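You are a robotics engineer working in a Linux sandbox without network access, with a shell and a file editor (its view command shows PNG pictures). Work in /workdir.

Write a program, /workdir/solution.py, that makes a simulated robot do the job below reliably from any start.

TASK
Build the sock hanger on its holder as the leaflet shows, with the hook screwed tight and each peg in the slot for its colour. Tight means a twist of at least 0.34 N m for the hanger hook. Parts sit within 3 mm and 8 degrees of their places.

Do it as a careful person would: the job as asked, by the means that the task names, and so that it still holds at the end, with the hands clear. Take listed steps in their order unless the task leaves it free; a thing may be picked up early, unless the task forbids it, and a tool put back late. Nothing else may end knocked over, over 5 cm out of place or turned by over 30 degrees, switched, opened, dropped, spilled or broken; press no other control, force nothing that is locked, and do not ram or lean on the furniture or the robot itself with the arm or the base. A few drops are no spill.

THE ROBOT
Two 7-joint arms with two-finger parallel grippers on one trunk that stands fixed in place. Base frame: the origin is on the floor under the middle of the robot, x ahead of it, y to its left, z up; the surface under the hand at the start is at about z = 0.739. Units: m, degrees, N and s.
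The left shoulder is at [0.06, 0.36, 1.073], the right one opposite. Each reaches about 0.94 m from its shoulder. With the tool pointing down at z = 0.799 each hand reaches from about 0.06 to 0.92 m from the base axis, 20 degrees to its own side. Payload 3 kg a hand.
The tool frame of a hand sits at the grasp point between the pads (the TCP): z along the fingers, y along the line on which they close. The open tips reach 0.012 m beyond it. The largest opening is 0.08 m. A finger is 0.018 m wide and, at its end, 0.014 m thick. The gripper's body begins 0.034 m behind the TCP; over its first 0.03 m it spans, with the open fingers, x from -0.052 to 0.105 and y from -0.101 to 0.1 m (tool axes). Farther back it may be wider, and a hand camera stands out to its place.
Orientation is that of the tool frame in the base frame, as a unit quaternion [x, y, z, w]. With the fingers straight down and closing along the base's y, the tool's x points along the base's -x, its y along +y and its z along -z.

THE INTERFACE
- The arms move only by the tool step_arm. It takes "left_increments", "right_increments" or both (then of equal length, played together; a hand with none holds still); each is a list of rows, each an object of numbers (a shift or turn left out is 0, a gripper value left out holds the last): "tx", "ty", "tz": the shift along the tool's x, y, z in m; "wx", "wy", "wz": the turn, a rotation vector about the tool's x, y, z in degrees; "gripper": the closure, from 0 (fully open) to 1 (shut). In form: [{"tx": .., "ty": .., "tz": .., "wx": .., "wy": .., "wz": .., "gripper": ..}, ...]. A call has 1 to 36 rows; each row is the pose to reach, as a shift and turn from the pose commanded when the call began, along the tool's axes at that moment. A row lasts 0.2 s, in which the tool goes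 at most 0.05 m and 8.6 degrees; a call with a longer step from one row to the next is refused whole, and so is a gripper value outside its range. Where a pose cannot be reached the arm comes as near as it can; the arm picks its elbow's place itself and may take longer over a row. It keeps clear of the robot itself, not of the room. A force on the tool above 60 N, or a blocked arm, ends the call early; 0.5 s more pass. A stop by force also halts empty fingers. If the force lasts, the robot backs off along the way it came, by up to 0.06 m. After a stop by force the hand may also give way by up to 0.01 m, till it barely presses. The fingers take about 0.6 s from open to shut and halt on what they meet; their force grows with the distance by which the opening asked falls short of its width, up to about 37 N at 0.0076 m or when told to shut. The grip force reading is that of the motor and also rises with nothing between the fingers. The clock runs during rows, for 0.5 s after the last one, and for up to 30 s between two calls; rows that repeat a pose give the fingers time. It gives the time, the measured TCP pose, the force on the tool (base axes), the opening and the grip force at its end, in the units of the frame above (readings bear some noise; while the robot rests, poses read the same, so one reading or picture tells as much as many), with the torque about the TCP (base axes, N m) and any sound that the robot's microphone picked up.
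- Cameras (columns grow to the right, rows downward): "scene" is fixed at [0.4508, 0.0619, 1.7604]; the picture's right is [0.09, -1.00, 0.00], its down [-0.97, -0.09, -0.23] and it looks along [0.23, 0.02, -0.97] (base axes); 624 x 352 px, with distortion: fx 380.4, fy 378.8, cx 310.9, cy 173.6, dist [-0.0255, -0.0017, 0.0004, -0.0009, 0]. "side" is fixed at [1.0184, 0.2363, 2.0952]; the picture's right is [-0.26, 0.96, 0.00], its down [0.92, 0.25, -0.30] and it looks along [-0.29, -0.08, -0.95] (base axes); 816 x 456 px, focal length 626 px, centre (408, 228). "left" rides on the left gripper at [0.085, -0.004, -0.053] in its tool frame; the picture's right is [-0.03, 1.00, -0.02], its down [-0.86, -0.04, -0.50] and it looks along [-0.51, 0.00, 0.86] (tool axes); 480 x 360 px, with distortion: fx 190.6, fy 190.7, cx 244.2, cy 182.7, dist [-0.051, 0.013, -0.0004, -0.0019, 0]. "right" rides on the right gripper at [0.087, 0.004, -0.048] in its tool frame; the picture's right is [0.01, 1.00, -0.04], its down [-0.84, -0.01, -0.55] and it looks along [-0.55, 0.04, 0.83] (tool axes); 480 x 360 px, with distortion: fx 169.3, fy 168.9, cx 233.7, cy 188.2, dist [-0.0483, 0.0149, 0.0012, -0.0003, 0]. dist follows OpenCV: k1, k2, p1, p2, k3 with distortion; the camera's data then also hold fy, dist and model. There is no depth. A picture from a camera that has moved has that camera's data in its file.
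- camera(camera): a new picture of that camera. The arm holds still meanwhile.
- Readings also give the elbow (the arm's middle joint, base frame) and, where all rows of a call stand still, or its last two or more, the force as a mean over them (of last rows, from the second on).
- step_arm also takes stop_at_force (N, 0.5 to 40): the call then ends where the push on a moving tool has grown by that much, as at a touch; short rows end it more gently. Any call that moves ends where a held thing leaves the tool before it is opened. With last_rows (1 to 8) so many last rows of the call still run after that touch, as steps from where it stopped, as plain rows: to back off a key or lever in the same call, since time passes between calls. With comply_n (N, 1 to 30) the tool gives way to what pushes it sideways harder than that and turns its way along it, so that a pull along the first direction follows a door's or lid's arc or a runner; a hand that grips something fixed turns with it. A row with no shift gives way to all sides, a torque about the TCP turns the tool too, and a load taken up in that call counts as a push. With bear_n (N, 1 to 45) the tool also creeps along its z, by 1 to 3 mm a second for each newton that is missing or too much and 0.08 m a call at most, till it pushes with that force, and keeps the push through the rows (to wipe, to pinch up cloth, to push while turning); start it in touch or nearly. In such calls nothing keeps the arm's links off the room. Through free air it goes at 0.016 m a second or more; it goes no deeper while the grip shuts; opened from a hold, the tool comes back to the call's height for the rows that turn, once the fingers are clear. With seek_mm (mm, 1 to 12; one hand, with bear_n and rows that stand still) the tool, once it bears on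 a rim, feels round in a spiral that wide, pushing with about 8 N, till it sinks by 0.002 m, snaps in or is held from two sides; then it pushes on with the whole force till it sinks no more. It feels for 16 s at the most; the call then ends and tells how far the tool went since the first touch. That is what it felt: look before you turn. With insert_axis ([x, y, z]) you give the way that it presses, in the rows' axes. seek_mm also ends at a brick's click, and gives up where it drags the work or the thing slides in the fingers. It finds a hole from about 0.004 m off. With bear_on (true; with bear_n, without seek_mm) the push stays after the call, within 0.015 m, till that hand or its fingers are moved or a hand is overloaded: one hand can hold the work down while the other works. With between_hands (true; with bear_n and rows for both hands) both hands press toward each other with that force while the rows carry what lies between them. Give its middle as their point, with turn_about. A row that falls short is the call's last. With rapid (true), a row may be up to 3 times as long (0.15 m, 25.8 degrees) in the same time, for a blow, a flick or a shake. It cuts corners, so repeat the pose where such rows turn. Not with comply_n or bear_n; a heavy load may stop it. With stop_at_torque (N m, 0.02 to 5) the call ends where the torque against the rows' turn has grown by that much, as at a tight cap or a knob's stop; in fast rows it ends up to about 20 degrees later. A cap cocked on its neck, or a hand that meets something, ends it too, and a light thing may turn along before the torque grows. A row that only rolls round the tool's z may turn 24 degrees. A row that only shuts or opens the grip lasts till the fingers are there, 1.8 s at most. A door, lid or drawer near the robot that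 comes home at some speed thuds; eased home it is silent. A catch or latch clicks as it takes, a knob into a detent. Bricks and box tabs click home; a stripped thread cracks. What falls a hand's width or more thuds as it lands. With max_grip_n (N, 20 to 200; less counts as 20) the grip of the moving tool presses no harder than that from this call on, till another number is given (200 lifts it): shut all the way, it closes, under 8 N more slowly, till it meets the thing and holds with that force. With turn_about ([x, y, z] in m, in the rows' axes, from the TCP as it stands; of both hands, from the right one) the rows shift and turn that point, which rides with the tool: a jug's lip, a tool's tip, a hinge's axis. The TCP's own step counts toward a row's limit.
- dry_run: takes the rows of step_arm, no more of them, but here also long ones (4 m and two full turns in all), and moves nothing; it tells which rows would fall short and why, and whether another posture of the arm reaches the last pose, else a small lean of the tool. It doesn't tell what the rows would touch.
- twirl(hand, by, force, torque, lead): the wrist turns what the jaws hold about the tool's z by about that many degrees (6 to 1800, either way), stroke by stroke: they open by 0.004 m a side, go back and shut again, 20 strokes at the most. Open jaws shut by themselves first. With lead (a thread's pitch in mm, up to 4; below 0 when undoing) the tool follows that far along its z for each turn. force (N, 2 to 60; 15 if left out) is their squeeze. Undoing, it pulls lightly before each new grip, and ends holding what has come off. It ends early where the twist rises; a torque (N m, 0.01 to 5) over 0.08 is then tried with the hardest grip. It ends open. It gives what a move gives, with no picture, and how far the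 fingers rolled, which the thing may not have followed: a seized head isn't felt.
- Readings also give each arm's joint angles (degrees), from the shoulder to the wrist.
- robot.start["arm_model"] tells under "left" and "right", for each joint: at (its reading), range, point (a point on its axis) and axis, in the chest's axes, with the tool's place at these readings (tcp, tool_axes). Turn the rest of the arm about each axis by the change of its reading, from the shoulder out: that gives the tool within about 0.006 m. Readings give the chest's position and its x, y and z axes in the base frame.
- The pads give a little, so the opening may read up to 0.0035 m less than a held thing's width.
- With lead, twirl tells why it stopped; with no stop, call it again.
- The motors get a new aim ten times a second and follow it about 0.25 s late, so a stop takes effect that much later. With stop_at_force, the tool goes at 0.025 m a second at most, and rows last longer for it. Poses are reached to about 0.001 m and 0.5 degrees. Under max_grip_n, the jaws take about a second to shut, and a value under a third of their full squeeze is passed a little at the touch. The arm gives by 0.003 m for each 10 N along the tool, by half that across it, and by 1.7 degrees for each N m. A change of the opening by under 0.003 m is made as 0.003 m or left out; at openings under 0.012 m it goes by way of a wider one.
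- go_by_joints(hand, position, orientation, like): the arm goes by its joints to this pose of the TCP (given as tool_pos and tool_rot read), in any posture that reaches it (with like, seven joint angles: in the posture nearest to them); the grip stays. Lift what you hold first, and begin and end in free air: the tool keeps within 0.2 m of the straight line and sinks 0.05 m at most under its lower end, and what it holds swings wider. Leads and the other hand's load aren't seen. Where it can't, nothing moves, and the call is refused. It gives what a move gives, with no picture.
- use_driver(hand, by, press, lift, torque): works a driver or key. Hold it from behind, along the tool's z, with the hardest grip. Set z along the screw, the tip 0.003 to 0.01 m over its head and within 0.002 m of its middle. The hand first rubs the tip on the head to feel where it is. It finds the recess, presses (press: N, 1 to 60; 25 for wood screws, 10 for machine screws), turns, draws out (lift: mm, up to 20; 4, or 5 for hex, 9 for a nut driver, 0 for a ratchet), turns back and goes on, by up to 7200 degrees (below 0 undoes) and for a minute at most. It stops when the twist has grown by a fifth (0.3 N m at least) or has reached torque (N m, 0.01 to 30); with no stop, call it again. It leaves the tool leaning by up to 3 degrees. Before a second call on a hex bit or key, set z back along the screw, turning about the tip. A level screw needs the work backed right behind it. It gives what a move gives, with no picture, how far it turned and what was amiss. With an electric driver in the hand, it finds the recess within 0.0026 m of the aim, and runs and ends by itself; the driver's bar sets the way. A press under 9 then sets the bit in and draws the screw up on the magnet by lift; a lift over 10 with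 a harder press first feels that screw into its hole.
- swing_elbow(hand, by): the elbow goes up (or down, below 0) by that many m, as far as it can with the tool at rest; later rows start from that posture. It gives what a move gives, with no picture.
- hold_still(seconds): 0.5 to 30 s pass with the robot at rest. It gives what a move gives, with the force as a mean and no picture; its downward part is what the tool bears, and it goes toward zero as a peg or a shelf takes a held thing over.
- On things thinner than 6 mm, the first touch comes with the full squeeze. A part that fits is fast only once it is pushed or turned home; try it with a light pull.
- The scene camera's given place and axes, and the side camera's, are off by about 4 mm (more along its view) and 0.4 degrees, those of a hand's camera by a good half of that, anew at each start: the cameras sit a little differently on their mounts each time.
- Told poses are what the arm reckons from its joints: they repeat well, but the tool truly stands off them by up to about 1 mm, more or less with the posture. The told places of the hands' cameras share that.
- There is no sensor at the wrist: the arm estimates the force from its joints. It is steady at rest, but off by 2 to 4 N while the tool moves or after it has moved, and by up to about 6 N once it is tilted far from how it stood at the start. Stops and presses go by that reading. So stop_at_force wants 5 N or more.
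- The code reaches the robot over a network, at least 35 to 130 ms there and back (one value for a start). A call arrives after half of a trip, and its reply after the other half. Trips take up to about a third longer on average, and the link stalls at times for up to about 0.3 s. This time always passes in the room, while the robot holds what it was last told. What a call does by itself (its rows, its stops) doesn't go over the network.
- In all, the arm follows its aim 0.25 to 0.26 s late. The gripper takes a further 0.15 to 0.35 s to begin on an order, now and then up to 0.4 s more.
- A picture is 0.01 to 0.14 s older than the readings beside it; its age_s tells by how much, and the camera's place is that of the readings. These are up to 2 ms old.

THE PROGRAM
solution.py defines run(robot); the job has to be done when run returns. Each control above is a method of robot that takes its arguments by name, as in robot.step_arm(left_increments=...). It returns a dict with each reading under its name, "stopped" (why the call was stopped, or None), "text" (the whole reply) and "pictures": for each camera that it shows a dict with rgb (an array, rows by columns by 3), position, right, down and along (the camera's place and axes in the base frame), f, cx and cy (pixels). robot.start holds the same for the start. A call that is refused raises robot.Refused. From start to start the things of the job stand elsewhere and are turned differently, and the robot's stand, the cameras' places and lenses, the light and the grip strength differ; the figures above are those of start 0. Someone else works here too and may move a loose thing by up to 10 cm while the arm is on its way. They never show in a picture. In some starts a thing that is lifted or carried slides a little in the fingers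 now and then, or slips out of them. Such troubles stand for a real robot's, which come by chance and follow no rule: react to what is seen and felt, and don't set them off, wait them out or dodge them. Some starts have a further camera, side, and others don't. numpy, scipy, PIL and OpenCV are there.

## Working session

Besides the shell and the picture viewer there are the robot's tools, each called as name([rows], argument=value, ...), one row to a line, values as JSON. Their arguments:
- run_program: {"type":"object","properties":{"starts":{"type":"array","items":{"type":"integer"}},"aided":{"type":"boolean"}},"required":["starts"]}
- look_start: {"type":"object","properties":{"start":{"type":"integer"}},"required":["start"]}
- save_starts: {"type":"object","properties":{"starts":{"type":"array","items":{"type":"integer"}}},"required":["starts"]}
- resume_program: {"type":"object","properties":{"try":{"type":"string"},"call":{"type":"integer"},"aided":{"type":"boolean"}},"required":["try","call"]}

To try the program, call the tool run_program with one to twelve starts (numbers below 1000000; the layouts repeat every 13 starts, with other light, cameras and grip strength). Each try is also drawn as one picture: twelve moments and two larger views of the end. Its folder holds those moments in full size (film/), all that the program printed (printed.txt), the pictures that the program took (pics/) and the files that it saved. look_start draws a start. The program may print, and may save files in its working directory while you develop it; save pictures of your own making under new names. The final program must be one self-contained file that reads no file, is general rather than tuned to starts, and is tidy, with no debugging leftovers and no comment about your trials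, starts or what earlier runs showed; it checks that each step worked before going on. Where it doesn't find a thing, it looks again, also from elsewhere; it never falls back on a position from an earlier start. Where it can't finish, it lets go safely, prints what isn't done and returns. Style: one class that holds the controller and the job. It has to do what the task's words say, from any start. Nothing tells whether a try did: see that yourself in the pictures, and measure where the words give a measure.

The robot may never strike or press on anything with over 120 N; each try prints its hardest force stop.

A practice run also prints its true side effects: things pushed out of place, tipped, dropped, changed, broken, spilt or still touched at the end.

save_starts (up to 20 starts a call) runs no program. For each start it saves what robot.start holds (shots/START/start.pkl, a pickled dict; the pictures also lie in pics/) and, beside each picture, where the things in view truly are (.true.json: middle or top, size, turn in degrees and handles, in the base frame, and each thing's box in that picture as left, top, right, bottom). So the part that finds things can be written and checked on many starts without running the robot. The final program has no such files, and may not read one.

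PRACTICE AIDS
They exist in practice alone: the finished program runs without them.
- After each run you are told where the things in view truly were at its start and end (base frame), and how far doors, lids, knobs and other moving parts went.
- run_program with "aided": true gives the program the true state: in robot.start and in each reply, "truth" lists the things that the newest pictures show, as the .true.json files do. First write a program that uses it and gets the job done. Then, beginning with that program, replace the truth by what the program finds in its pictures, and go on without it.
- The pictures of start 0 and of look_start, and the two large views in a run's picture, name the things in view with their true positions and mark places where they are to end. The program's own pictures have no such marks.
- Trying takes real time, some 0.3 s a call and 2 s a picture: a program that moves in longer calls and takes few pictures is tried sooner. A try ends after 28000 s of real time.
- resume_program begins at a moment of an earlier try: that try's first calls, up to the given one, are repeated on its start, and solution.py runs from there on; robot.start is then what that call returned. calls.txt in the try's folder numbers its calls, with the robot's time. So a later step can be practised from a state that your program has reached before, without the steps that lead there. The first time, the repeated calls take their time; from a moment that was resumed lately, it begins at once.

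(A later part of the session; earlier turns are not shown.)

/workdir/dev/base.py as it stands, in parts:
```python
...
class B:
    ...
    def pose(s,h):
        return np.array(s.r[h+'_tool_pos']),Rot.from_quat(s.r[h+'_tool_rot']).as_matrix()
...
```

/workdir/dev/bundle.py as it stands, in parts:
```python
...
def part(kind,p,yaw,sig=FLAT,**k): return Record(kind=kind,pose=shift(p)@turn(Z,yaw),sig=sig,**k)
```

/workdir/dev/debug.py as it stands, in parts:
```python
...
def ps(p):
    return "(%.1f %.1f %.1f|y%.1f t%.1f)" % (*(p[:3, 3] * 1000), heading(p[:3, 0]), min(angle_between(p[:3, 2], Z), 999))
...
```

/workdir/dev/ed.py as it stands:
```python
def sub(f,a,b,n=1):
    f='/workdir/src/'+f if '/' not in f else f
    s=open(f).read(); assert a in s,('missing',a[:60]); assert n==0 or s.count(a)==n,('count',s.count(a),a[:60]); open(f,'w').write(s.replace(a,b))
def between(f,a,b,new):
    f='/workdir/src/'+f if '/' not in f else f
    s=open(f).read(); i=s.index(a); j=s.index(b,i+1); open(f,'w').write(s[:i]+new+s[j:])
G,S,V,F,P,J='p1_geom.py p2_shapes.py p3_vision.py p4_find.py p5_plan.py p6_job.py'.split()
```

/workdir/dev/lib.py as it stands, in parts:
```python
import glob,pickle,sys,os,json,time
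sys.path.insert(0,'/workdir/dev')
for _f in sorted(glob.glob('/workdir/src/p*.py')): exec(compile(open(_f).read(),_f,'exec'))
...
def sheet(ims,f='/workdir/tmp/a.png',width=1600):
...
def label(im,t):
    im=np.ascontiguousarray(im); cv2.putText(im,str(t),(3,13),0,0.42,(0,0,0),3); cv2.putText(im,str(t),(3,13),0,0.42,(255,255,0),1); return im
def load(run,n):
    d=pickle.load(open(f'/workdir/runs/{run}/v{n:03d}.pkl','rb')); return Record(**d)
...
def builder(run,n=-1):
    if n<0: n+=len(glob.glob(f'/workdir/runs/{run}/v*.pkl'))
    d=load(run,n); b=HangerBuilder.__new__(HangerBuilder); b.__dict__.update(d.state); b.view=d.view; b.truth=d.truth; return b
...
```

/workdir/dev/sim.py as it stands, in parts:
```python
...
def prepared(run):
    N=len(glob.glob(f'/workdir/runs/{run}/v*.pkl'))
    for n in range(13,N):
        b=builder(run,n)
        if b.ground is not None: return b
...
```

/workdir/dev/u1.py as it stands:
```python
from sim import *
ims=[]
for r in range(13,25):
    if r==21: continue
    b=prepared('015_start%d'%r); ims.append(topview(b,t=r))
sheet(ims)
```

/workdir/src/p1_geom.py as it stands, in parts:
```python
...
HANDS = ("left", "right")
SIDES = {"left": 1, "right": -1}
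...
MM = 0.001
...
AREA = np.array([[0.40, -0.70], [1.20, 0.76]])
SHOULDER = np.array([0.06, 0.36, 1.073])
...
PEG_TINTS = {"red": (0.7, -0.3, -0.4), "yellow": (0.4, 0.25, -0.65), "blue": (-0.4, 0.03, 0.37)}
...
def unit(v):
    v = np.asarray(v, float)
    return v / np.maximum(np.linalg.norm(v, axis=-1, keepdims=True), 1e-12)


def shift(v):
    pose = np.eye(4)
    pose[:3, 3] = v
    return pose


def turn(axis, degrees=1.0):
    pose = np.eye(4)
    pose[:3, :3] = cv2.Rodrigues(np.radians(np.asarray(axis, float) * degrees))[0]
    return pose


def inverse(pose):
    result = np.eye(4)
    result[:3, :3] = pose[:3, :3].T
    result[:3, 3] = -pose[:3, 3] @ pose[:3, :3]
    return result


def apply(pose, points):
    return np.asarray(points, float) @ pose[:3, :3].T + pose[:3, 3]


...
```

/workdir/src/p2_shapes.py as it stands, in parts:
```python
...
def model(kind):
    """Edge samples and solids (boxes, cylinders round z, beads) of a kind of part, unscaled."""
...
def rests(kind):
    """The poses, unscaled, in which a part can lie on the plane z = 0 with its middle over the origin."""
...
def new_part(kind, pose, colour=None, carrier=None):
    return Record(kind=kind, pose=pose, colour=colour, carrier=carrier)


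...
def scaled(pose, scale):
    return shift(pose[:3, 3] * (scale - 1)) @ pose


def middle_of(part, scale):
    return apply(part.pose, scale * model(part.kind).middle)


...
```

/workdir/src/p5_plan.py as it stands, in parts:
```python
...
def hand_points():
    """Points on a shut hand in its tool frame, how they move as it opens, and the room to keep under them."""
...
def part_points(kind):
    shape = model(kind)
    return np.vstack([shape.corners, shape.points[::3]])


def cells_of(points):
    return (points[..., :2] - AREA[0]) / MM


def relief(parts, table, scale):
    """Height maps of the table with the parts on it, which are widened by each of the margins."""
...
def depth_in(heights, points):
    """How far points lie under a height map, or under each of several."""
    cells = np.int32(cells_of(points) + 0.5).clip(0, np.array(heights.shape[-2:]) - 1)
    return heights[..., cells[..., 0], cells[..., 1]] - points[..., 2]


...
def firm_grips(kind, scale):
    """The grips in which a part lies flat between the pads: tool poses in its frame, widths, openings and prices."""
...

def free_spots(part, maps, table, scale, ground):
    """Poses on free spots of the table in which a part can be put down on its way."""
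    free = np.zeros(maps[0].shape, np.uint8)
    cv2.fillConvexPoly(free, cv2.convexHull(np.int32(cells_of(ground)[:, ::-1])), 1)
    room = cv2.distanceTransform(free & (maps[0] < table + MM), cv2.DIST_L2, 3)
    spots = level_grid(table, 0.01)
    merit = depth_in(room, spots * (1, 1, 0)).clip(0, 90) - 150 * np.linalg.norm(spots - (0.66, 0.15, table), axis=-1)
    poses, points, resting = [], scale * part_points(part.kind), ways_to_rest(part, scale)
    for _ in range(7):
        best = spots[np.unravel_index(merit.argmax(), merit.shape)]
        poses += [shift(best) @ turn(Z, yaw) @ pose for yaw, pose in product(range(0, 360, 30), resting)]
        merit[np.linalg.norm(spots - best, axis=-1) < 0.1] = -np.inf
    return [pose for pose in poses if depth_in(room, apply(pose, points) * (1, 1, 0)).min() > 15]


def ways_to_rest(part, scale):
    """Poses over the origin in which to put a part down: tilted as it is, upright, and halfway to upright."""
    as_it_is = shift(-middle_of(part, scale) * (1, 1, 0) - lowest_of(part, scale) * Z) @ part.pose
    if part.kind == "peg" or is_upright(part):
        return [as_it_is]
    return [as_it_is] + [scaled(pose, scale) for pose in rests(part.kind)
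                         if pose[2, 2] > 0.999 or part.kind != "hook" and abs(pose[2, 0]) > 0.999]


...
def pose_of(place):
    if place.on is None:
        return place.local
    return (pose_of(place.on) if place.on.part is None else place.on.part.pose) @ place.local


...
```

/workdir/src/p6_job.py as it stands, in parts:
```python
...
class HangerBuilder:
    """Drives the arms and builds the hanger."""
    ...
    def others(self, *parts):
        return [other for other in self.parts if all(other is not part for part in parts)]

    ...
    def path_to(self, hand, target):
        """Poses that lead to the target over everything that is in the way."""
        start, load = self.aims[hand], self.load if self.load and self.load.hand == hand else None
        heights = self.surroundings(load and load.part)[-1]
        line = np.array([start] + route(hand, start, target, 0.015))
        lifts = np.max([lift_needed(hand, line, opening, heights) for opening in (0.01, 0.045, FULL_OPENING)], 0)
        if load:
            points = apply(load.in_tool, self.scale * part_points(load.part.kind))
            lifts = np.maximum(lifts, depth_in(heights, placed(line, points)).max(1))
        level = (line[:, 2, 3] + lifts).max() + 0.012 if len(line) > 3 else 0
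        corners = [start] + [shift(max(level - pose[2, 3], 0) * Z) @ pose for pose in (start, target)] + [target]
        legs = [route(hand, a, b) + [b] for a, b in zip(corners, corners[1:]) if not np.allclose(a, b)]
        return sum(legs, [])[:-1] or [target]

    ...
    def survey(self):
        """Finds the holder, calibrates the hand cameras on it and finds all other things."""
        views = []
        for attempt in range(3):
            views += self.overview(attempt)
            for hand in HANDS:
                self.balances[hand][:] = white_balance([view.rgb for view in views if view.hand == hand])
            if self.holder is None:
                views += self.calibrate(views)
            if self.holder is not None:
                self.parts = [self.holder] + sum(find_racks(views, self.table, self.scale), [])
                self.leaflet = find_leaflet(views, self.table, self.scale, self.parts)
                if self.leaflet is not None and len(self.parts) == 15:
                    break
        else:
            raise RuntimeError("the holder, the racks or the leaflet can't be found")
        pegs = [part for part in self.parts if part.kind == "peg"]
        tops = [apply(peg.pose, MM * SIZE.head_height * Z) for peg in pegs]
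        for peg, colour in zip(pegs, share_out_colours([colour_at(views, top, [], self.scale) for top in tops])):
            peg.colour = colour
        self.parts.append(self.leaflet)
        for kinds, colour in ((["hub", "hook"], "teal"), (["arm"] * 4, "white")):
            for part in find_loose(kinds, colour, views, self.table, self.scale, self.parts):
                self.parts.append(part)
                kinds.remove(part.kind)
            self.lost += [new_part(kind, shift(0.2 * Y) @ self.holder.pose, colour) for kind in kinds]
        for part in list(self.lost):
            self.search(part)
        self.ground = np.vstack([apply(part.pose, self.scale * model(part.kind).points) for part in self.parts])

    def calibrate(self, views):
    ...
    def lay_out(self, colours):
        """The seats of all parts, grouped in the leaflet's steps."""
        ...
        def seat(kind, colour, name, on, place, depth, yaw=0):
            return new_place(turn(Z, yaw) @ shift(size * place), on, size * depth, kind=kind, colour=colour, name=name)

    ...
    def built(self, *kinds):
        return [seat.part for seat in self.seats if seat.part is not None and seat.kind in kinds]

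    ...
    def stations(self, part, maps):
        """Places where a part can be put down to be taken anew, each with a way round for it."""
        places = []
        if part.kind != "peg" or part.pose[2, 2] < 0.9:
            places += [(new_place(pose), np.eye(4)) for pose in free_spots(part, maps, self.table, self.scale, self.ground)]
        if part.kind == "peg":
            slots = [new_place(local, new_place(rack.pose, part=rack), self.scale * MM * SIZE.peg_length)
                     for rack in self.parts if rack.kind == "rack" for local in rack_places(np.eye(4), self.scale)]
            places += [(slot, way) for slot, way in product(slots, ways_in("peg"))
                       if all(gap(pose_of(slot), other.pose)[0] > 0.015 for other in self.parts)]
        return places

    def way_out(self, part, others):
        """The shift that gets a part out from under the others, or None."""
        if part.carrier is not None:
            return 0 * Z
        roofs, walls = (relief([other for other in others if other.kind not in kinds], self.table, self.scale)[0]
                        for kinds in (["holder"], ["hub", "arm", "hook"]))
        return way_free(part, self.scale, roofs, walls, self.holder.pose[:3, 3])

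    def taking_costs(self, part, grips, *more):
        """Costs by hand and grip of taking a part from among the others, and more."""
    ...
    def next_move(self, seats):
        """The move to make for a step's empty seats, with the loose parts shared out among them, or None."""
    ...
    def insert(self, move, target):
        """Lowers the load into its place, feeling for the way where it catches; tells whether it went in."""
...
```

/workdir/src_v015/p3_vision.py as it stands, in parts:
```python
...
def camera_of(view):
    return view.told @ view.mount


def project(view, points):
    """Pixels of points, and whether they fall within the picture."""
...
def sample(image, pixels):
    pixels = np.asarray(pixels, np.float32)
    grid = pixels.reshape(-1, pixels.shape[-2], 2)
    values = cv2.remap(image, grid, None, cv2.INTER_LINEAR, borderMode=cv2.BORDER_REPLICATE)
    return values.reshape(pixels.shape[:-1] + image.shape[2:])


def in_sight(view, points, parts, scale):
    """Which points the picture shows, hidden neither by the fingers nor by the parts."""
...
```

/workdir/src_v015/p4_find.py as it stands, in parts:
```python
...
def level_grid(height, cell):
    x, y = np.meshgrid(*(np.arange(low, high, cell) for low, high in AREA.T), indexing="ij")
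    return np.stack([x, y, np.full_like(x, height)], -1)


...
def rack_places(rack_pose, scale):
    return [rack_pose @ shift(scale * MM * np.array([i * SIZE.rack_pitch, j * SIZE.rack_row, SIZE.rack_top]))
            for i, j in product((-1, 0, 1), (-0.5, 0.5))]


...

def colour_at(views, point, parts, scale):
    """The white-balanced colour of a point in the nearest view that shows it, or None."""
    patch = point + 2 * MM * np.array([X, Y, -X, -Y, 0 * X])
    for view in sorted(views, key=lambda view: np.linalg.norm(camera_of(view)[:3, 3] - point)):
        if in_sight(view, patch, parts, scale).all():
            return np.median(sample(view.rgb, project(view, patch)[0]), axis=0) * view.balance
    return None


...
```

View /workdir/tmp/a.png

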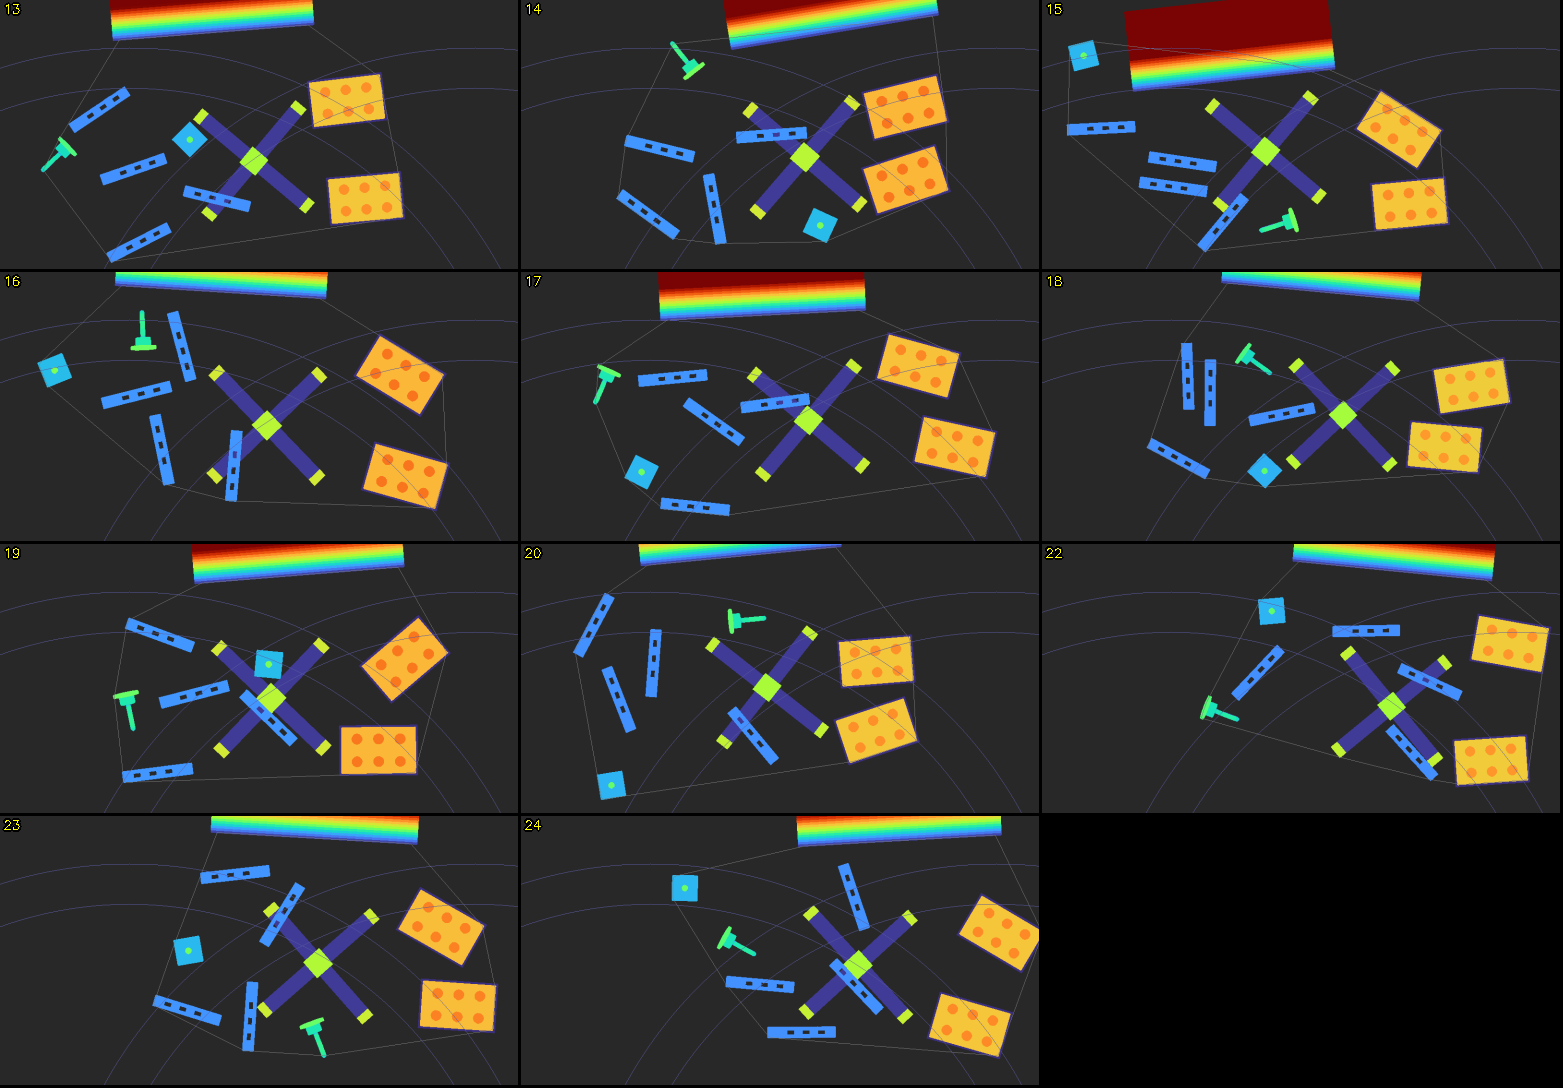

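```bash
cd /workdir; ls runs | tr '\n' ' '; cat > dev/u2.py <<'EOF'
from sim import *
ims=[]
for r in range(13,25):
    run='015_start%d'%r
    if r==21: continue
    b=prepared(run)
    V=[load(run,n).view for n in range(5)]
    for v in V: v.mount=b.mounts[v.hand]; v.balance=b.balances[v.hand]
    grid=level_grid(b.table,0.004); tot=0;cnt=1e-6
    for v in V:
        px,sh=project(v,grid); sh=in_sight(v,grid.reshape(-1,3),[],1).reshape(sh.shape)
        w=sh*unit(camera_of(v)[:3,3]-grid)[...,2]**8
        tot=tot+sample(v.rgb,px)*v.balance*w[...,None]; cnt=cnt+w
    im=np.uint8((tot/cnt[...,None]).clip(0,255)).copy()
    cv2.polylines(im,[cv2.convexHull(np.int32(cells_of(b.ground)[:,::-1]/4))],True,(255,0,0))
    ims.append(label(im[::-1,::-1].copy(),r))
sheet(ims,width=1500)
EOF
cd dev; rm -f ../tmp/a.png; OMP_NUM_THREADS=1 python u2.py
```

```text
002_start6 003_start0 004_start1 004_start2 004_start3 004_start4 004_start5 004_start6 005_start10 005_start11 005_start12 005_start13 005_start7 005_start8 005_start9 006_start18 007_start0 008_start0 009_start0 010_start0 011_start0 011_start1 011_start2 011_start3 012_start0 013_start0 014_start0 015_start13 015_start14 015_start15 015_start16 015_start17 015_start18 015_start19 015_start20 015_start21 015_start22 015_start23 015_start24 016_start21 018_start0 018_start1 018_start2 018_start3 018_start4 018_start5 
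```

View /workdir/tmp/a.png

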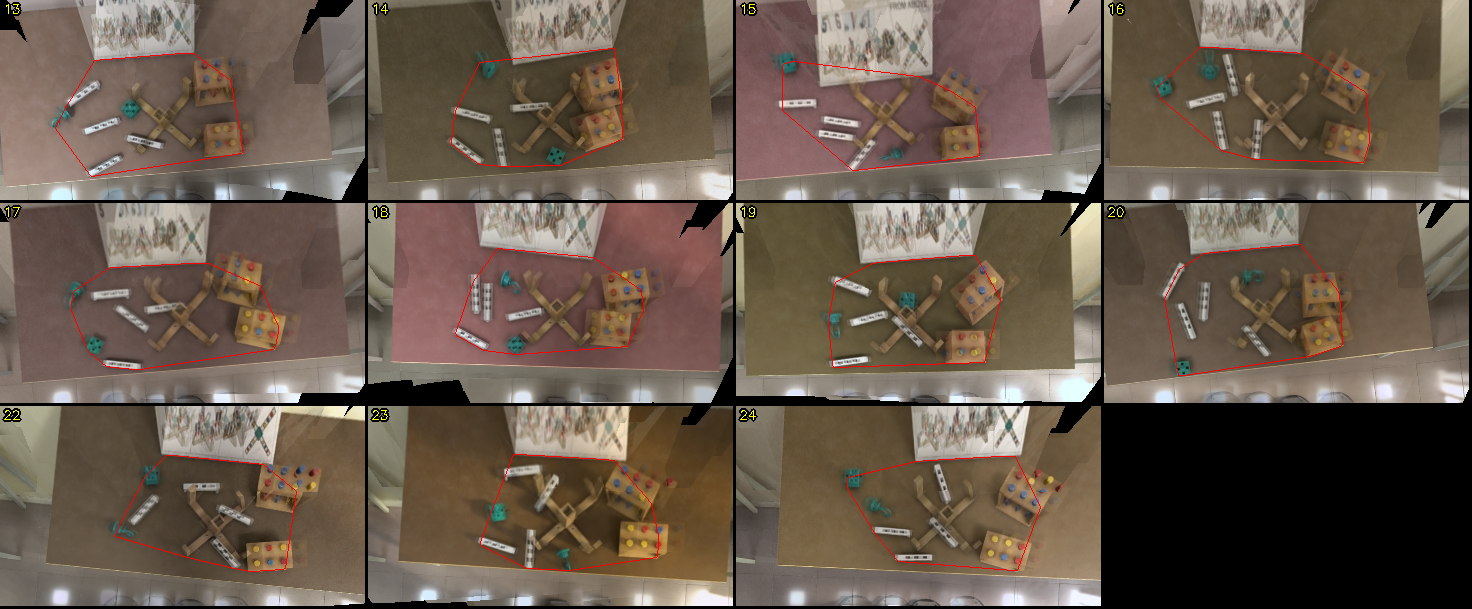

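```bash
cd /workdir; cat > dev/u3.py <<'EOF'
from sim import *
b=prepared(sys.argv[1])
steps=b.lay_out(['yellow','blue','red']); b.seats=sum(steps,[])
_p=b.plan
def plan(part,seats,aside=False):
    ms=_p(part,seats,aside); g=firm_grips(part.kind,b.scale)
    print('   ',part.kind,ps(part.pose),'take',b.taking_costs(part,g).min(1).round(1),'aside' if aside else '',['%s%.0f%s%s'%(m.hand[0],m.cost,'~' if m.rough else '','' if hasattr(m.place,'name') else '>') if np.isfinite(m.cost) else 'inf' for m in ms]); return ms
b.plan=plan
_h=b.hemmed_in_by
def h(seat,loose):
    r=_h(seat,loose)
    if r: print('    hem',seat.name,[ps(p.pose) for p in r])
    return r
b.hemmed_in_by=h
n=0
for seats in steps[:3]:
    while n<int(sys.argv[2]):
        empty=[s for s in seats if s.part is None]
        if not empty: break
        m=b.next_move(empty); n+=1
        m.part.pose=pose_of(m.place)@m.way
        if m.place.on is not None: m.place.part=m.part
        print('->',getattr(m.place,'name','spot'),ps(m.part.pose),m.hand,round(m.cost))
EOF
cd dev; export OMP_NUM_THREADS=1; python u3.py 015_start22 6 > ../tmp/o1 & python u3.py 015_start19 4 > ../tmp/o2; wait; cat ../tmp/o1 ../tmp/o2
```

```text
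    hem hub ['(752.1 -178.5 731.0|y65.4 t0.0)', '(858.5 -46.0 731.0|y-88.9 t0.0)']
    hub (899.7 150.7 731.0|y95.0 t0.0) take [4.6 inf]  ['l7']
    arm (752.1 -178.5 731.0|y65.4 t0.0) take [inf inf] aside ['r34~>', 'r31~>', 'r32~>', 'r34~>']
    arm (858.5 -46.0 731.0|y-88.9 t0.0) take [inf inf] aside ['r44~>', 'r40~>', 'r41~>', 'r42~>']
-> spot (710.0 80.0 731.0|y155.4 t0.0) right 31
    hem hub ['(858.5 -46.0 731.0|y-88.9 t0.0)']
    hub (899.7 150.7 731.0|y95.0 t0.0) take [4.6 inf]  ['l7']
    arm (858.5 -46.0 731.0|y-88.9 t0.0) take [inf inf] aside ['r79~>', 'r79~>', 'r79~>', 'r79~>']
-> spot (710.0 -250.0 731.0|y-58.9 t0.0) right 79
    hem hub ['(710.0 -250.0 731.0|y-58.9 t0.0)']
    hub (899.7 150.7 731.0|y95.0 t0.0) take [4.6 inf]  ['l7']
    arm (710.0 -250.0 731.0|y-58.9 t0.0) take [inf inf] aside ['r76~>', 'r76~>', 'r76~>', 'r76~>']
-> spot (710.0 -250.0 731.0|y-58.9 t0.0) right 76
    hem hub ['(710.0 -250.0 731.0|y-58.9 t0.0)']
    hub (899.7 150.7 731.0|y95.0 t0.0) take [4.6 inf]  ['l7']
    arm (710.0 -250.0 731.0|y-58.9 t0.0) take [inf inf] aside ['r76~>', 'r76~>', 'r76~>', 'r76~>']
-> spot (710.0 -250.0 731.0|y-58.9 t0.0) right 76
    hem hub ['(710.0 -250.0 731.0|y-58.9 t0.0)']
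    hub (899.7 150.7 731.0|y95.0 t0.0) take [4.6 inf]  ['l7']
    arm (710.0 -250.0 731.0|y-58.9 t0.0) take [inf inf] aside ['r76~>', 'r76~>', 'r76~>', 'r76~>']
-> spot (710.0 -250.0 731.0|y-58.9 t0.0) right 76
    hem hub ['(710.0 -250.0 731.0|y-58.9 t0.0)']
    hub (899.7 150.7 731.0|y95.0 t0.0) take [4.6 inf]  ['l7']
    arm (710.0 -250.0 731.0|y-58.9 t0.0) take [inf inf] aside ['r76~>', 'r76~>', 'r76~>', 'r76~>']
-> spot (710.0 -250.0 731.0|y-58.9 t0.0) right 76
    hem hub ['(677.3 70.3 735.1|y-134.1 t0.0)']
    hub (788.7 69.6 735.1|y84.4 t0.0) take [2.6 inf]  ['l3']
    arm (677.3 70.3 735.1|y-134.1 t0.0) take [2.3 3.1] aside ['inf', 'inf', 'inf', 'inf']
-> hub (718.6 64.2 787.4|y-133.7 t0.0) left 3
    hem arm 1 ['(677.3 70.3 735.1|y-134.1 t0.0)']
    hem arm 2 ['(677.3 70.3 735.1|y-134.1 t0.0)']
    hem arm 3 ['(677.3 70.3 735.1|y-134.1 t0.0)']
    hem arm 4 ['(677.3 70.3 735.1|y-134.1 t0.0)']
    arm (726.3 224.8 735.1|y-75.5 t0.0) take [0.5 inf]  ['l1', 'l1', 'l1', 'l2']
    arm (849.6 296.2 735.1|y69.9 t0.0) take [2.6 inf]  ['l3', 'l4', 'l3', 'l3']
    arm (562.8 301.0 735.1|y97.2 t0.0) take [0.  6.7]  ['l1', 'l2', 'l0', 'l0']
    arm (677.3 70.3 735.1|y-134.1 t0.0) take [inf inf]  ['l87~>', 'l87~>', 'l87~>', 'l87~>']
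-> spot (870.0 70.0 735.1|y165.9 t0.0) left 87
    hem arm 1 ['(870.0 70.0 735.1|y165.9 t0.0)']
    hem arm 2 ['(870.0 70.0 735.1|y165.9 t0.0)']
    hem arm 3 ['(870.0 70.0 735.1|y165.9 t0.0)']
    hem arm 4 ['(870.0 70.0 735.1|y165.9 t0.0)']
    arm (726.3 224.8 735.1|y-75.5 t0.0) take [0.5 inf]  ['l1', 'l1', 'l1', 'l2']
    arm (849.6 296.2 735.1|y69.9 t0.0) take [2.6 inf]  ['l3', 'l4', 'l3', 'l3']
    arm (562.8 301.0 735.1|y97.2 t0.0) take [0.  6.7]  ['l1', 'l2', 'l0', 'l0']
    arm (870.0 70.0 735.1|y165.9 t0.0) take [inf inf]  ['l76~>', 'l76~>', 'l76~>', 'l76~>']
-> spot (870.0 70.0 735.1|y165.9 t0.0) left 76
    hem arm 1 ['(870.0 70.0 735.1|y165.9 t0.0)']
    hem arm 2 ['(870.0 70.0 735.1|y165.9 t0.0)']
    hem arm 3 ['(870.0 70.0 735.1|y165.9 t0.0)']
    hem arm 4 ['(870.0 70.0 735.1|y165.9 t0.0)']
    arm (726.3 224.8 735.1|y-75.5 t0.0) take [0.5 inf]  ['l1', 'l1', 'l1', 'l2']
    arm (849.6 296.2 735.1|y69.9 t0.0) take [2.6 inf]  ['l3', 'l4', 'l3', 'l3']
    arm (562.8 301.0 735.1|y97.2 t0.0) take [0.  6.7]  ['l1', 'l2', 'l0', 'l0']
    arm (870.0 70.0 735.1|y165.9 t0.0) take [inf inf]  ['l76~>', 'l76~>', 'l76~>', 'l76~>']
-> spot (870.0 70.0 735.1|y165.9 t0.0) left 76
```

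```bash
cd /workdir; cat > tmp/e.py <<'EOF'
import sys; sys.path.insert(0,'/workdir/dev')
from ed import *
between(P,'def free_spots(','def ways_to_rest(','''def free_spots(part, maps, ground, centre, scale):
    """Poses on free spots of the table round the centre in which a part can be put down on its way."""
    room = cv2.distanceTransform(ground & (maps[0] < centre[2] + MM), cv2.DIST_L2, 3)
    spots = level_grid(centre[2], 0.01).reshape(-1, 3)
    merits = depth_in(room, spots * (1, 1, 0)).clip(0, 100) - 120 * np.linalg.norm(spots - centre, axis=1)
    poses, points, resting = [], scale * part_points(part.kind), ways_to_rest(part, scale)
    for hand in HANDS * 3:
        in_reach = np.linalg.norm((spots - SHOULDER * (1, SIDES[hand], 1))[:, :2], axis=1) < 0.73
        best = spots[np.where(in_reach, merits, -np.inf).argmax()]
        poses += [shift(best) @ turn(Z, yaw) @ pose for yaw, pose in product(range(0, 360, 30), resting)]
        merits[np.linalg.norm(spots - best, axis=1) < 0.1] = -np.inf
    return [pose for pose in poses if depth_in(room, apply(pose, points) * (1, 1, 0)).min() > 15]


''')
sub(J,'free_spots(part, maps, self.table, self.scale, self.ground)]','\n                       free_spots(part, maps, self.ground, self.holder.pose[:3, 3], self.scale)]')
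sub(J,'for pose in \n','for pose in\n')
sub(J,'''        self.ground = np.vstack([apply(part.pose, self.scale * model(part.kind).points) for part in self.parts])
''','''        self.ground = table_top(views, self.table, self.scale, self.parts)
''')
sub(F,'def colour_at(','''def table_top(views, table, scale, parts):
    """A map of where the table is: between the things that stand on it, and beside them as far as its colour goes."""
    points = np.vstack([apply(part.pose, scale * model(part.kind).points) for part in parts])
    between = np.zeros(np.int32(cells_of(AREA[1])), np.uint8)
    cv2.fillConvexPoly(between, cv2.convexHull(np.int32(cells_of(points)[:, ::-1])), 1)
    grid, votes = level_grid(table, 0.01), 0
    for view in views:
        pixels, shown = project(view, grid)
        logs = np.log(sample(cv2.blur(view.rgb, (5, 5)), pixels) + 4.0)
        known = shown & (depth_in(between, grid * (1, 1, 0)) > 0)
        if known.sum() > 1000:
            change = logs - np.median(logs[known], axis=0)
            votes += shown * np.where((np.ptp(change, axis=-1) < 0.15) & (np.abs(change.mean(-1)) < 0.5), 1, -1)
    beside = cv2.resize(np.uint8(ndimage.binary_erosion(votes > 0, iterations=2)), between.shape[::-1])
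    return between | beside & cv2.dilate(between, np.ones((1, 601)))


def colour_at(''')
EOF
python tmp/e.py; cat > dev/sim.py <<'EOF'
"""teleport simulation of the planner: sim.py STEPS RUN... | sim.py STEPS rand FIRST COUNT"""
from lib import *
def prepared(run):
    N=len(glob.glob(f'/workdir/runs/{run}/v*.pkl'))
    for n in range(13,N):
        b=builder(run,n)
        if b.ground is not None: break
    if b.ground.shape[1]==3:
        V=[load(run,n).view for n in range(13)]
        for v in V: v.mount=b.mounts[v.hand]; v.balance=b.balances[v.hand]
        b.ground=table_top(V,b.table,b.scale,b.parts)
    return b
def random_layout(seed):
    r=np.random.default_rng(seed); U=r.uniform
    b=HangerBuilder.__new__(HangerBuilder); b.table=U(.728,.75); b.scale=U(.96,1.04); b.failed_moves=[]; b.lost=[]
    F=shift((U(.69,.75),U(-.11,.17),b.table))@turn(Z,U(-8,8))
    b.holder=new_part('holder',F@turn(Z,45+U(-8,8)))
    b.leaflet=new_part('leaflet',F@shift((U(.19,.3),U(0,.1),0))@turn(Z,U(-4,4))@turn(Y,30))
    b.parts=[b.holder,b.leaflet]
    def free(p,m=1):
        pts=apply(p.pose,b.scale*part_points(p.kind)); return depth_in(relief(b.parts,b.table,b.scale)[m],pts).max()<0.5*MM
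    for dx,yaw in ((.11,U(-35,35)),(-.09,U(-15,15))):
        for k in range(99):
            p=new_part('rack',F@shift((dx+U(-.03,.03),U(-.29,-.19),0))@turn(Z,90+yaw))
            if free(p): break
        b.parts+=[p]+[new_part('peg',pl,c,p) for pl,c in zip(rack_places(p.pose,b.scale),r.permutation(list(PEG_TINTS)*2))]
    for kind in ['hub','hook']+['arm']*4:
        rest=[x for x in rests(kind) if (x[2,2]>.999 if kind!='hook' else abs(x[2,0])>.9)]
        while True:
            p=new_part(kind,F@shift((U(-.19,.2),U(-.09,.44),0))@turn(Z,U(0,360))@scaled(rest[r.integers(len(rest))],b.scale),'white' if kind=='arm' else 'teal')
            if free(p,0) and apply(inverse(F)@p.pose,part_points(kind))[:,0].min()>-.21 and np.linalg.norm(middle_of(p,1)[:2]-SHOULDER[:2])<0.87: break
        b.parts.append(p)
    b.ground=np.zeros(np.int32(cells_of(AREA[1])),np.uint8)
    cv2.fillConvexPoly(b.ground,cv2.convexHull(np.int32(cells_of(apply(F,[(x,y,0) for x in (-.17,.3) for y in (-.58,.58)]))[:,::-1])),1)
    return b
def play(b,last=3,verbose=True):
    steps=b.lay_out(['yellow','blue','red']); b.seats=sum(steps,[]); out=[]; t=time.time(); ok=True
    for seats in steps[:last]:
        for _ in range(12):
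            empty=[s for s in seats if s.part is None]
            if not empty: break
            m=b.next_move(empty)
            if m is None: break
            w=b.way_out(m.part,b.others(m.part)); m.part.pose=pose_of(m.place)@(m.way if m.part.kind!='peg' else np.eye(4)); m.part.carrier=None
            if m.place.on is not None:
                m.place.part=m.part
                if m.part.kind=='peg': m.part.carrier=m.place.on.part
            out.append('%s%s%s%.0f%s'%(m.part.kind[:2],m.hand[0].upper(),'~' if m.rough else '',m.cost,('' if hasattr(m.place,'name') else '>')+('x' if w.any() else '')))
        if any(s.part is None for s in seats):
            ok=False; out.append('FAIL '+' '.join(ps(p.pose) for p in b.others(*b.built('hub','arm','hook','peg')) if p.kind in ('hub','arm','hook'))); break
    print(' '.join(out),'[%.0fs]'%(time.time()-t),flush=True); return ok
def topview(b,extra=(),tool=None,opening=0.03,t=''):
    h=relief(b.parts+list(extra),b.table,b.scale)[0]-b.table
    im=cv2.applyColorMap(np.uint8(np.clip(h/0.12,0,1)*255),cv2.COLORMAP_TURBO)[...,::-1].copy(); im[h<1e-3]=40; im[(h<1e-3)&(b.ground==0)]=0
    for s in (1,-1):
        for r in (796,880): cv2.circle(im,tuple(np.int32(cells_of(SHOULDER*(1,s,1))[::-1]).tolist()),r,(90,90,160))
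    if tool is not None:
        p,sp,_=hand_points(); p=apply(tool,p+np.outer(sp*opening,Y))
        for c in np.int32(cells_of(p)): cv2.circle(im,(int(c[1]),int(c[0])),1,(255,255,255),-1)
    return label(cv2.resize(im[60:660][::-1,::-1],None,fx=.27,fy=.27,interpolation=cv2.INTER_AREA),t)
if __name__=='__main__':
    if sys.argv[2]=='rand':
        for s in range(int(sys.argv[3]),int(sys.argv[3])+int(sys.argv[4])):
            print(s,end=' '); play(random_layout(s),int(sys.argv[1]))
    else:
        for run in sys.argv[2:]:
            print(run[-7:],end=' '); play(prepared(run),int(sys.argv[1]))
EOF
cd dev; export OMP_NUM_THREADS=1; rm -f ../tmp/a.png; python u1.py & python sim.py 3 015_start19 015_start22; wait
```

```text
start19 huL3 arL0 arL~48>x arL4 arL1 arL1 hoL13> hoL0 [45s]
start22 arR~31> arR~79> arR~76> arR~76> arR~76> arR~76> arR~76> arR~76> arR~76> arR~76> arR~76> arR~76> FAIL (899.7 150.7 731.0|y95.0 t0.0) (699.6 290.0 756.6|y-126.5 t94.7) (771.4 179.6 731.0|y-43.4 t0.0) (720.0 70.0 731.0|y155.4 t0.0) (604.6 -141.2 731.0|y42.0 t0.0) (710.0 -250.0 731.0|y-58.9 t0.0) [37s]
```

View /workdir/tmp/a.png

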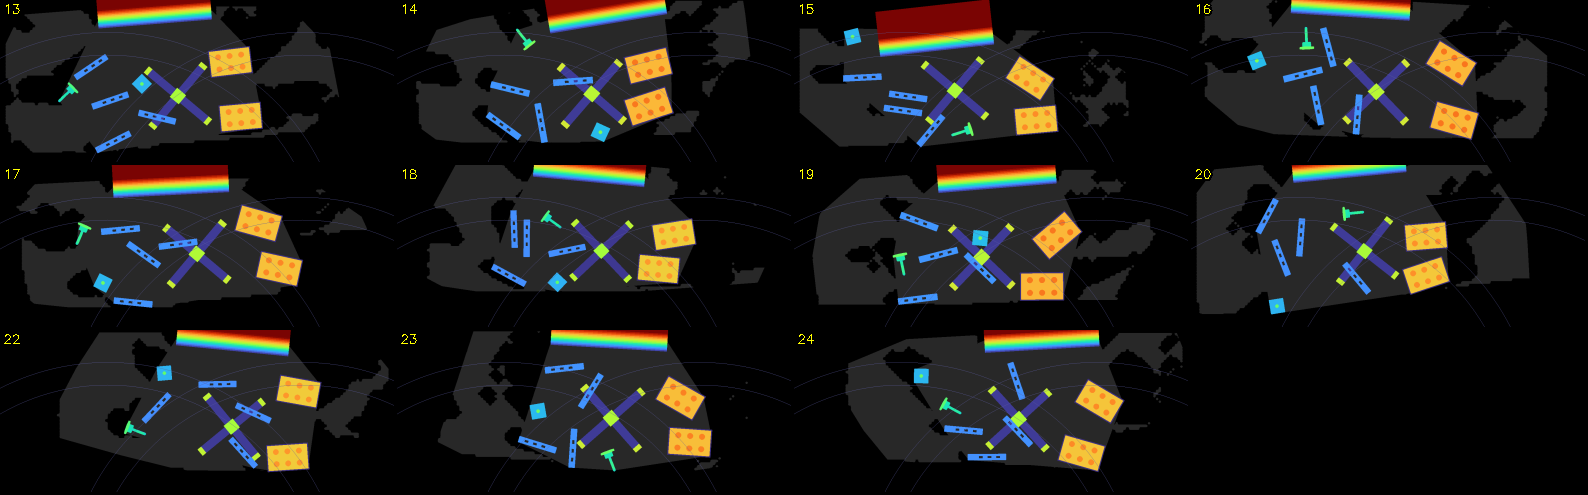

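```bash
cd /workdir; cat > tmp/e.py <<'EOF'
import sys; sys.path.insert(0,'/workdir/dev')
from ed import *
between(F,'def table_top(','def colour_at(','''def table_top(parts, centre, scale):
    """A map of where the table surely is: between the things that stand on it, and to the sides of its centre."""
    points = [apply(part.pose, scale * model(part.kind).points) for part in parts] + [centre + TABLE_SIDES]
    ground = np.zeros(np.int32(cells_of(AREA[1])), np.uint8)
    return cv2.fillConvexPoly(ground, cv2.convexHull(np.int32(cells_of(np.vstack(points))[:, ::-1])), 1)


''')
sub(J,'table_top(views, self.table, self.scale, self.parts)','table_top(self.parts, self.holder.pose[:3, 3], self.scale)')
sub(G,'AREA = ','TABLE_SIDES = np.array(list(product((-0.07, 0.2), (-0.57, 0.57), [0])))\nAREA = ')
between('/workdir/dev/sim.py','    if b.ground.shape[1]==3:','    return b\ndef random','    b.ground=table_top(b.parts,b.holder.pose[:3,3],b.scale)\n')
EOF
python tmp/e.py; cd dev; export OMP_NUM_THREADS=1; python sim.py 3 rand 0 14 > ../tmp/o1 & python sim.py 3 015_start{13,14,15,16,17,18,19,20,22,23,24}; wait; cat ../tmp/o1
```

```text
start13 huL2 arL5 arL1 arL0 arL0 hoL13> hoL0 [7s]
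start14 huL0 arL7 arL3 arL1 hoL~47> arL0 hoL12> hoL0 [9s]
start15 huL~48> huL0 arL3 arL1 arL1 arL0 hoL21> hoL13> hoL0 [13s]
start16 huL2 arL1 arL1 arL7 arL1 hoL26> hoL13> hoL0 [10s]
start17 arL12> huL0 arL2 arL1 arL0 arL0 hoL13> hoL0 [8s]
start18 huL1 arL4 arL3 arL2 arL1 hoL29> hoL13> hoL1 [9s]
start19 arL11> huL3 arL3 arL1 arL0 arL0 hoL14> hoL0 [8s]
start20 hoL~48> huL0 arL2 arL0 arL0 arL0 hoL13> hoL0 [11s]
start22 arR~31> arR~38> huL7 arR3 arL1 arR0 arR0 hoL15> hoR2 [17s]
start23 arL~31> arL~38> huL1 arR6 arR3 arL1 arL0 hoL14> hoR0 [16s]
start24 arL8> huL4 arR14 arR2 arL2 arL0 hoL15> hoR0 [11s]
0 huR0 arR4 arR3 arL1 arR0 hoL13> hoR0 [12s]
1 arL17> huL1 arL4 arL1 arL0 hoL~47> arL0 hoL13> hoL0 [13s]
2 huL2 arL9 arL8> arL5 arR3 hoR20> arR1 hoR13> hoR0 [17s]
3 arL~30> huL7 arL7 arL1 arL0 arL0 hoL15> hoL0 [9s]
4 arR15> huR1 arR3 arR2 arL1 arR0 hoL15> hoR0 [10s]
5 huL0 arL6 arL3 arL2 arL0 hoL14> hoL1 [7s]
6 huR1 arR4 arL1 arL0 arL0 hoL20> hoR13> hoR0 [9s]
7 huR1 arL15 arL4 arL2 arL1 hoL17> hoL4 [9s]
8 huL1 arL1 arL0 arL0 arL0 hoL20> hoL13> hoL0 [7s]
9 huL1 arL3 arL1 arL0 arL0 hoL13> hoL0 [5s]
10 huL2 arL5 arL2 hoL~47> arR3 arL0 hoR12> hoR0 [10s]
11 arL~34> huR3 arR9 arL6 arL5 arL0 hoR14> hoR0 [14s]
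12 hoL~54> huL0 arL4 arL2 arL0 arL0 hoL14> hoL1 [8s]
13 huL4 arL7 arR6 arL5 arL0 hoL16> hoL3 [11s]
```

```bash
cd /workdir; cat dev/t4.py; ls runs/015_start21 runs/016_start21 | head -50 | tr '\n' ' '; grep -h "^ *scale" runs/015_*/log.txt | cut -c1-200
```

```text
from lib import *
for run in sys.argv[1:]:
    V,st=survey_views(run); t=time.time()
    T={(x['name'],*x['centre']):x for n in range(13) for x in load(run,n).truth or []}.values()
    z,s=st.table,st.scale
    R=find_racks(V,z,s); known=[st.holder]+sum(R,[]); lf=find_leaflet(V,z,s,known); known+=[lf]
    F=find_loose(['hub','hook'],'teal',V,z,s,known); F+=find_loose(['arm']*4,'white',V,z,s,known+F)
    def err(p):
        c=[x for x in T if p.kind in x['name']]
        if not c: return ''
        x=min(c,key=lambda x:np.linalg.norm(np.array(x['centre'][:2])-p.pose[:2,3]))
        return '%.1fmm %.0fd t%.0f'%(1000*np.linalg.norm(np.array(x['centre'][:2])-p.pose[:2,3]),wrapped(heading(p.pose[:3,0])-x['yaw'],360/SYMMETRY[p.kind]),angle_between(p.pose[:3,2],Z))
    print(run,len(R),'%.0fs'%(time.time()-t),' | '.join('%s %.2f %.2f %s'%(p.kind,p.share,p.cover,err(p)) for p in F))
runs/015_start21: calls.txt film film.png log.txt pics printed.txt solution.py v000.pkl v001.pkl v002.pkl v003.pkl v004.pkl v005.pkl v006.pkl v007.pkl v008.pkl v009.pkl v010.pkl v011.pkl v012.pkl v013.pkl v014.pkl v015.pkl v016.pkl v017.pkl v018.pkl v019.pkl v020.pkl v021.pkl v022.pkl v023.pkl  runs/016_start21: pics       scale 0.9839 [(array([ 2.7,  0.4, -0.9]), array([0.23, 0.09, 0.16])), (array([1.4, 1.3, 5.5]), array([-0.14,  0.01,  0.26]))]
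      scale 1.0256 [(array([-1. , -0.8,  0.1]), array([ 0.19, -0.07,  0.06])), (array([0.2, 0.6, 0.1]), array([0.18, 0.01, 0.04]))]
      scale 0.9917 [(array([ 0.9, -0.5, -3.3]), array([-0.04,  0.1 ,  0.2 ])), (array([ 1. , -0.6, -0.9]), array([-0.09,  0.04, -0.14]))]
      scale 1.0305 [(array([ 2.7, -0.9, -4.8]), array([ 0.16, -0.22, -0.15])), (array([ 1.2,  0. , -1.9]), array([ 0.09, -0.02,  0.22]))]
      scale 1.0022 [(array([-3. , -1.5, -0.6]), array([-0.11,  0.23,  0.04])), (array([ 0.9,  0.5, -1.6]), array([-0.08,  0.05, -0.21]))]
      scale 0.9672 [(array([ 1.8, -2.1,  3. ]), array([ 0.08,  0.22, -0.06])), (array([1.4, 1.7, 0.4]), array([ 0.08,  0.08, -0.31]))]
      scale 1.0264 [(array([ 0.6, -0.4, -0.9]), array([0.35, 0.19, 0.26])), (array([ 2. ,  0.7, -5.4]), array([ 0.11, -0.16,  0.07]))]
      scale 0.9832 [(array([0.1, 1.2, 3.8]), array([0.01, 0.11, 0.16])), (array([ 0.2,  0.5, -1.8]), array([-0.18,  0.19,  0.08]))]
      scale 0.9867 [(array([3. , 2. , 1.9]), array([-0.18,  0.06, -0.2 ])), (array([-1.2,  7.2, -5.3]), array([0.82, 0.46, 0.02]))]
      scale 0.9766 [(array([ 1. ,  1.4, -4.6]), array([0.03, 0.15, 0.05])), (array([ 3. ,  0.2, -3.5]), array([ 0.21, -0.03, -0.17]))]
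      scale 1.0088 [(array([ 1.9, -1.2,  0.5]), array([ 0.09, -0.18,  0.11])), (array([0.8, 0. , 2.1]), array([ 0.12,  0.11, -0.04]))]
      scale 0.9931 [(array([-1.3,  0.2, -2.1]), array([ 0.34, -0.  ,  0.14])), (array([ 0.7,  3. , -3.6]), array([0.24, 0.01, 0.2 ]))]
```

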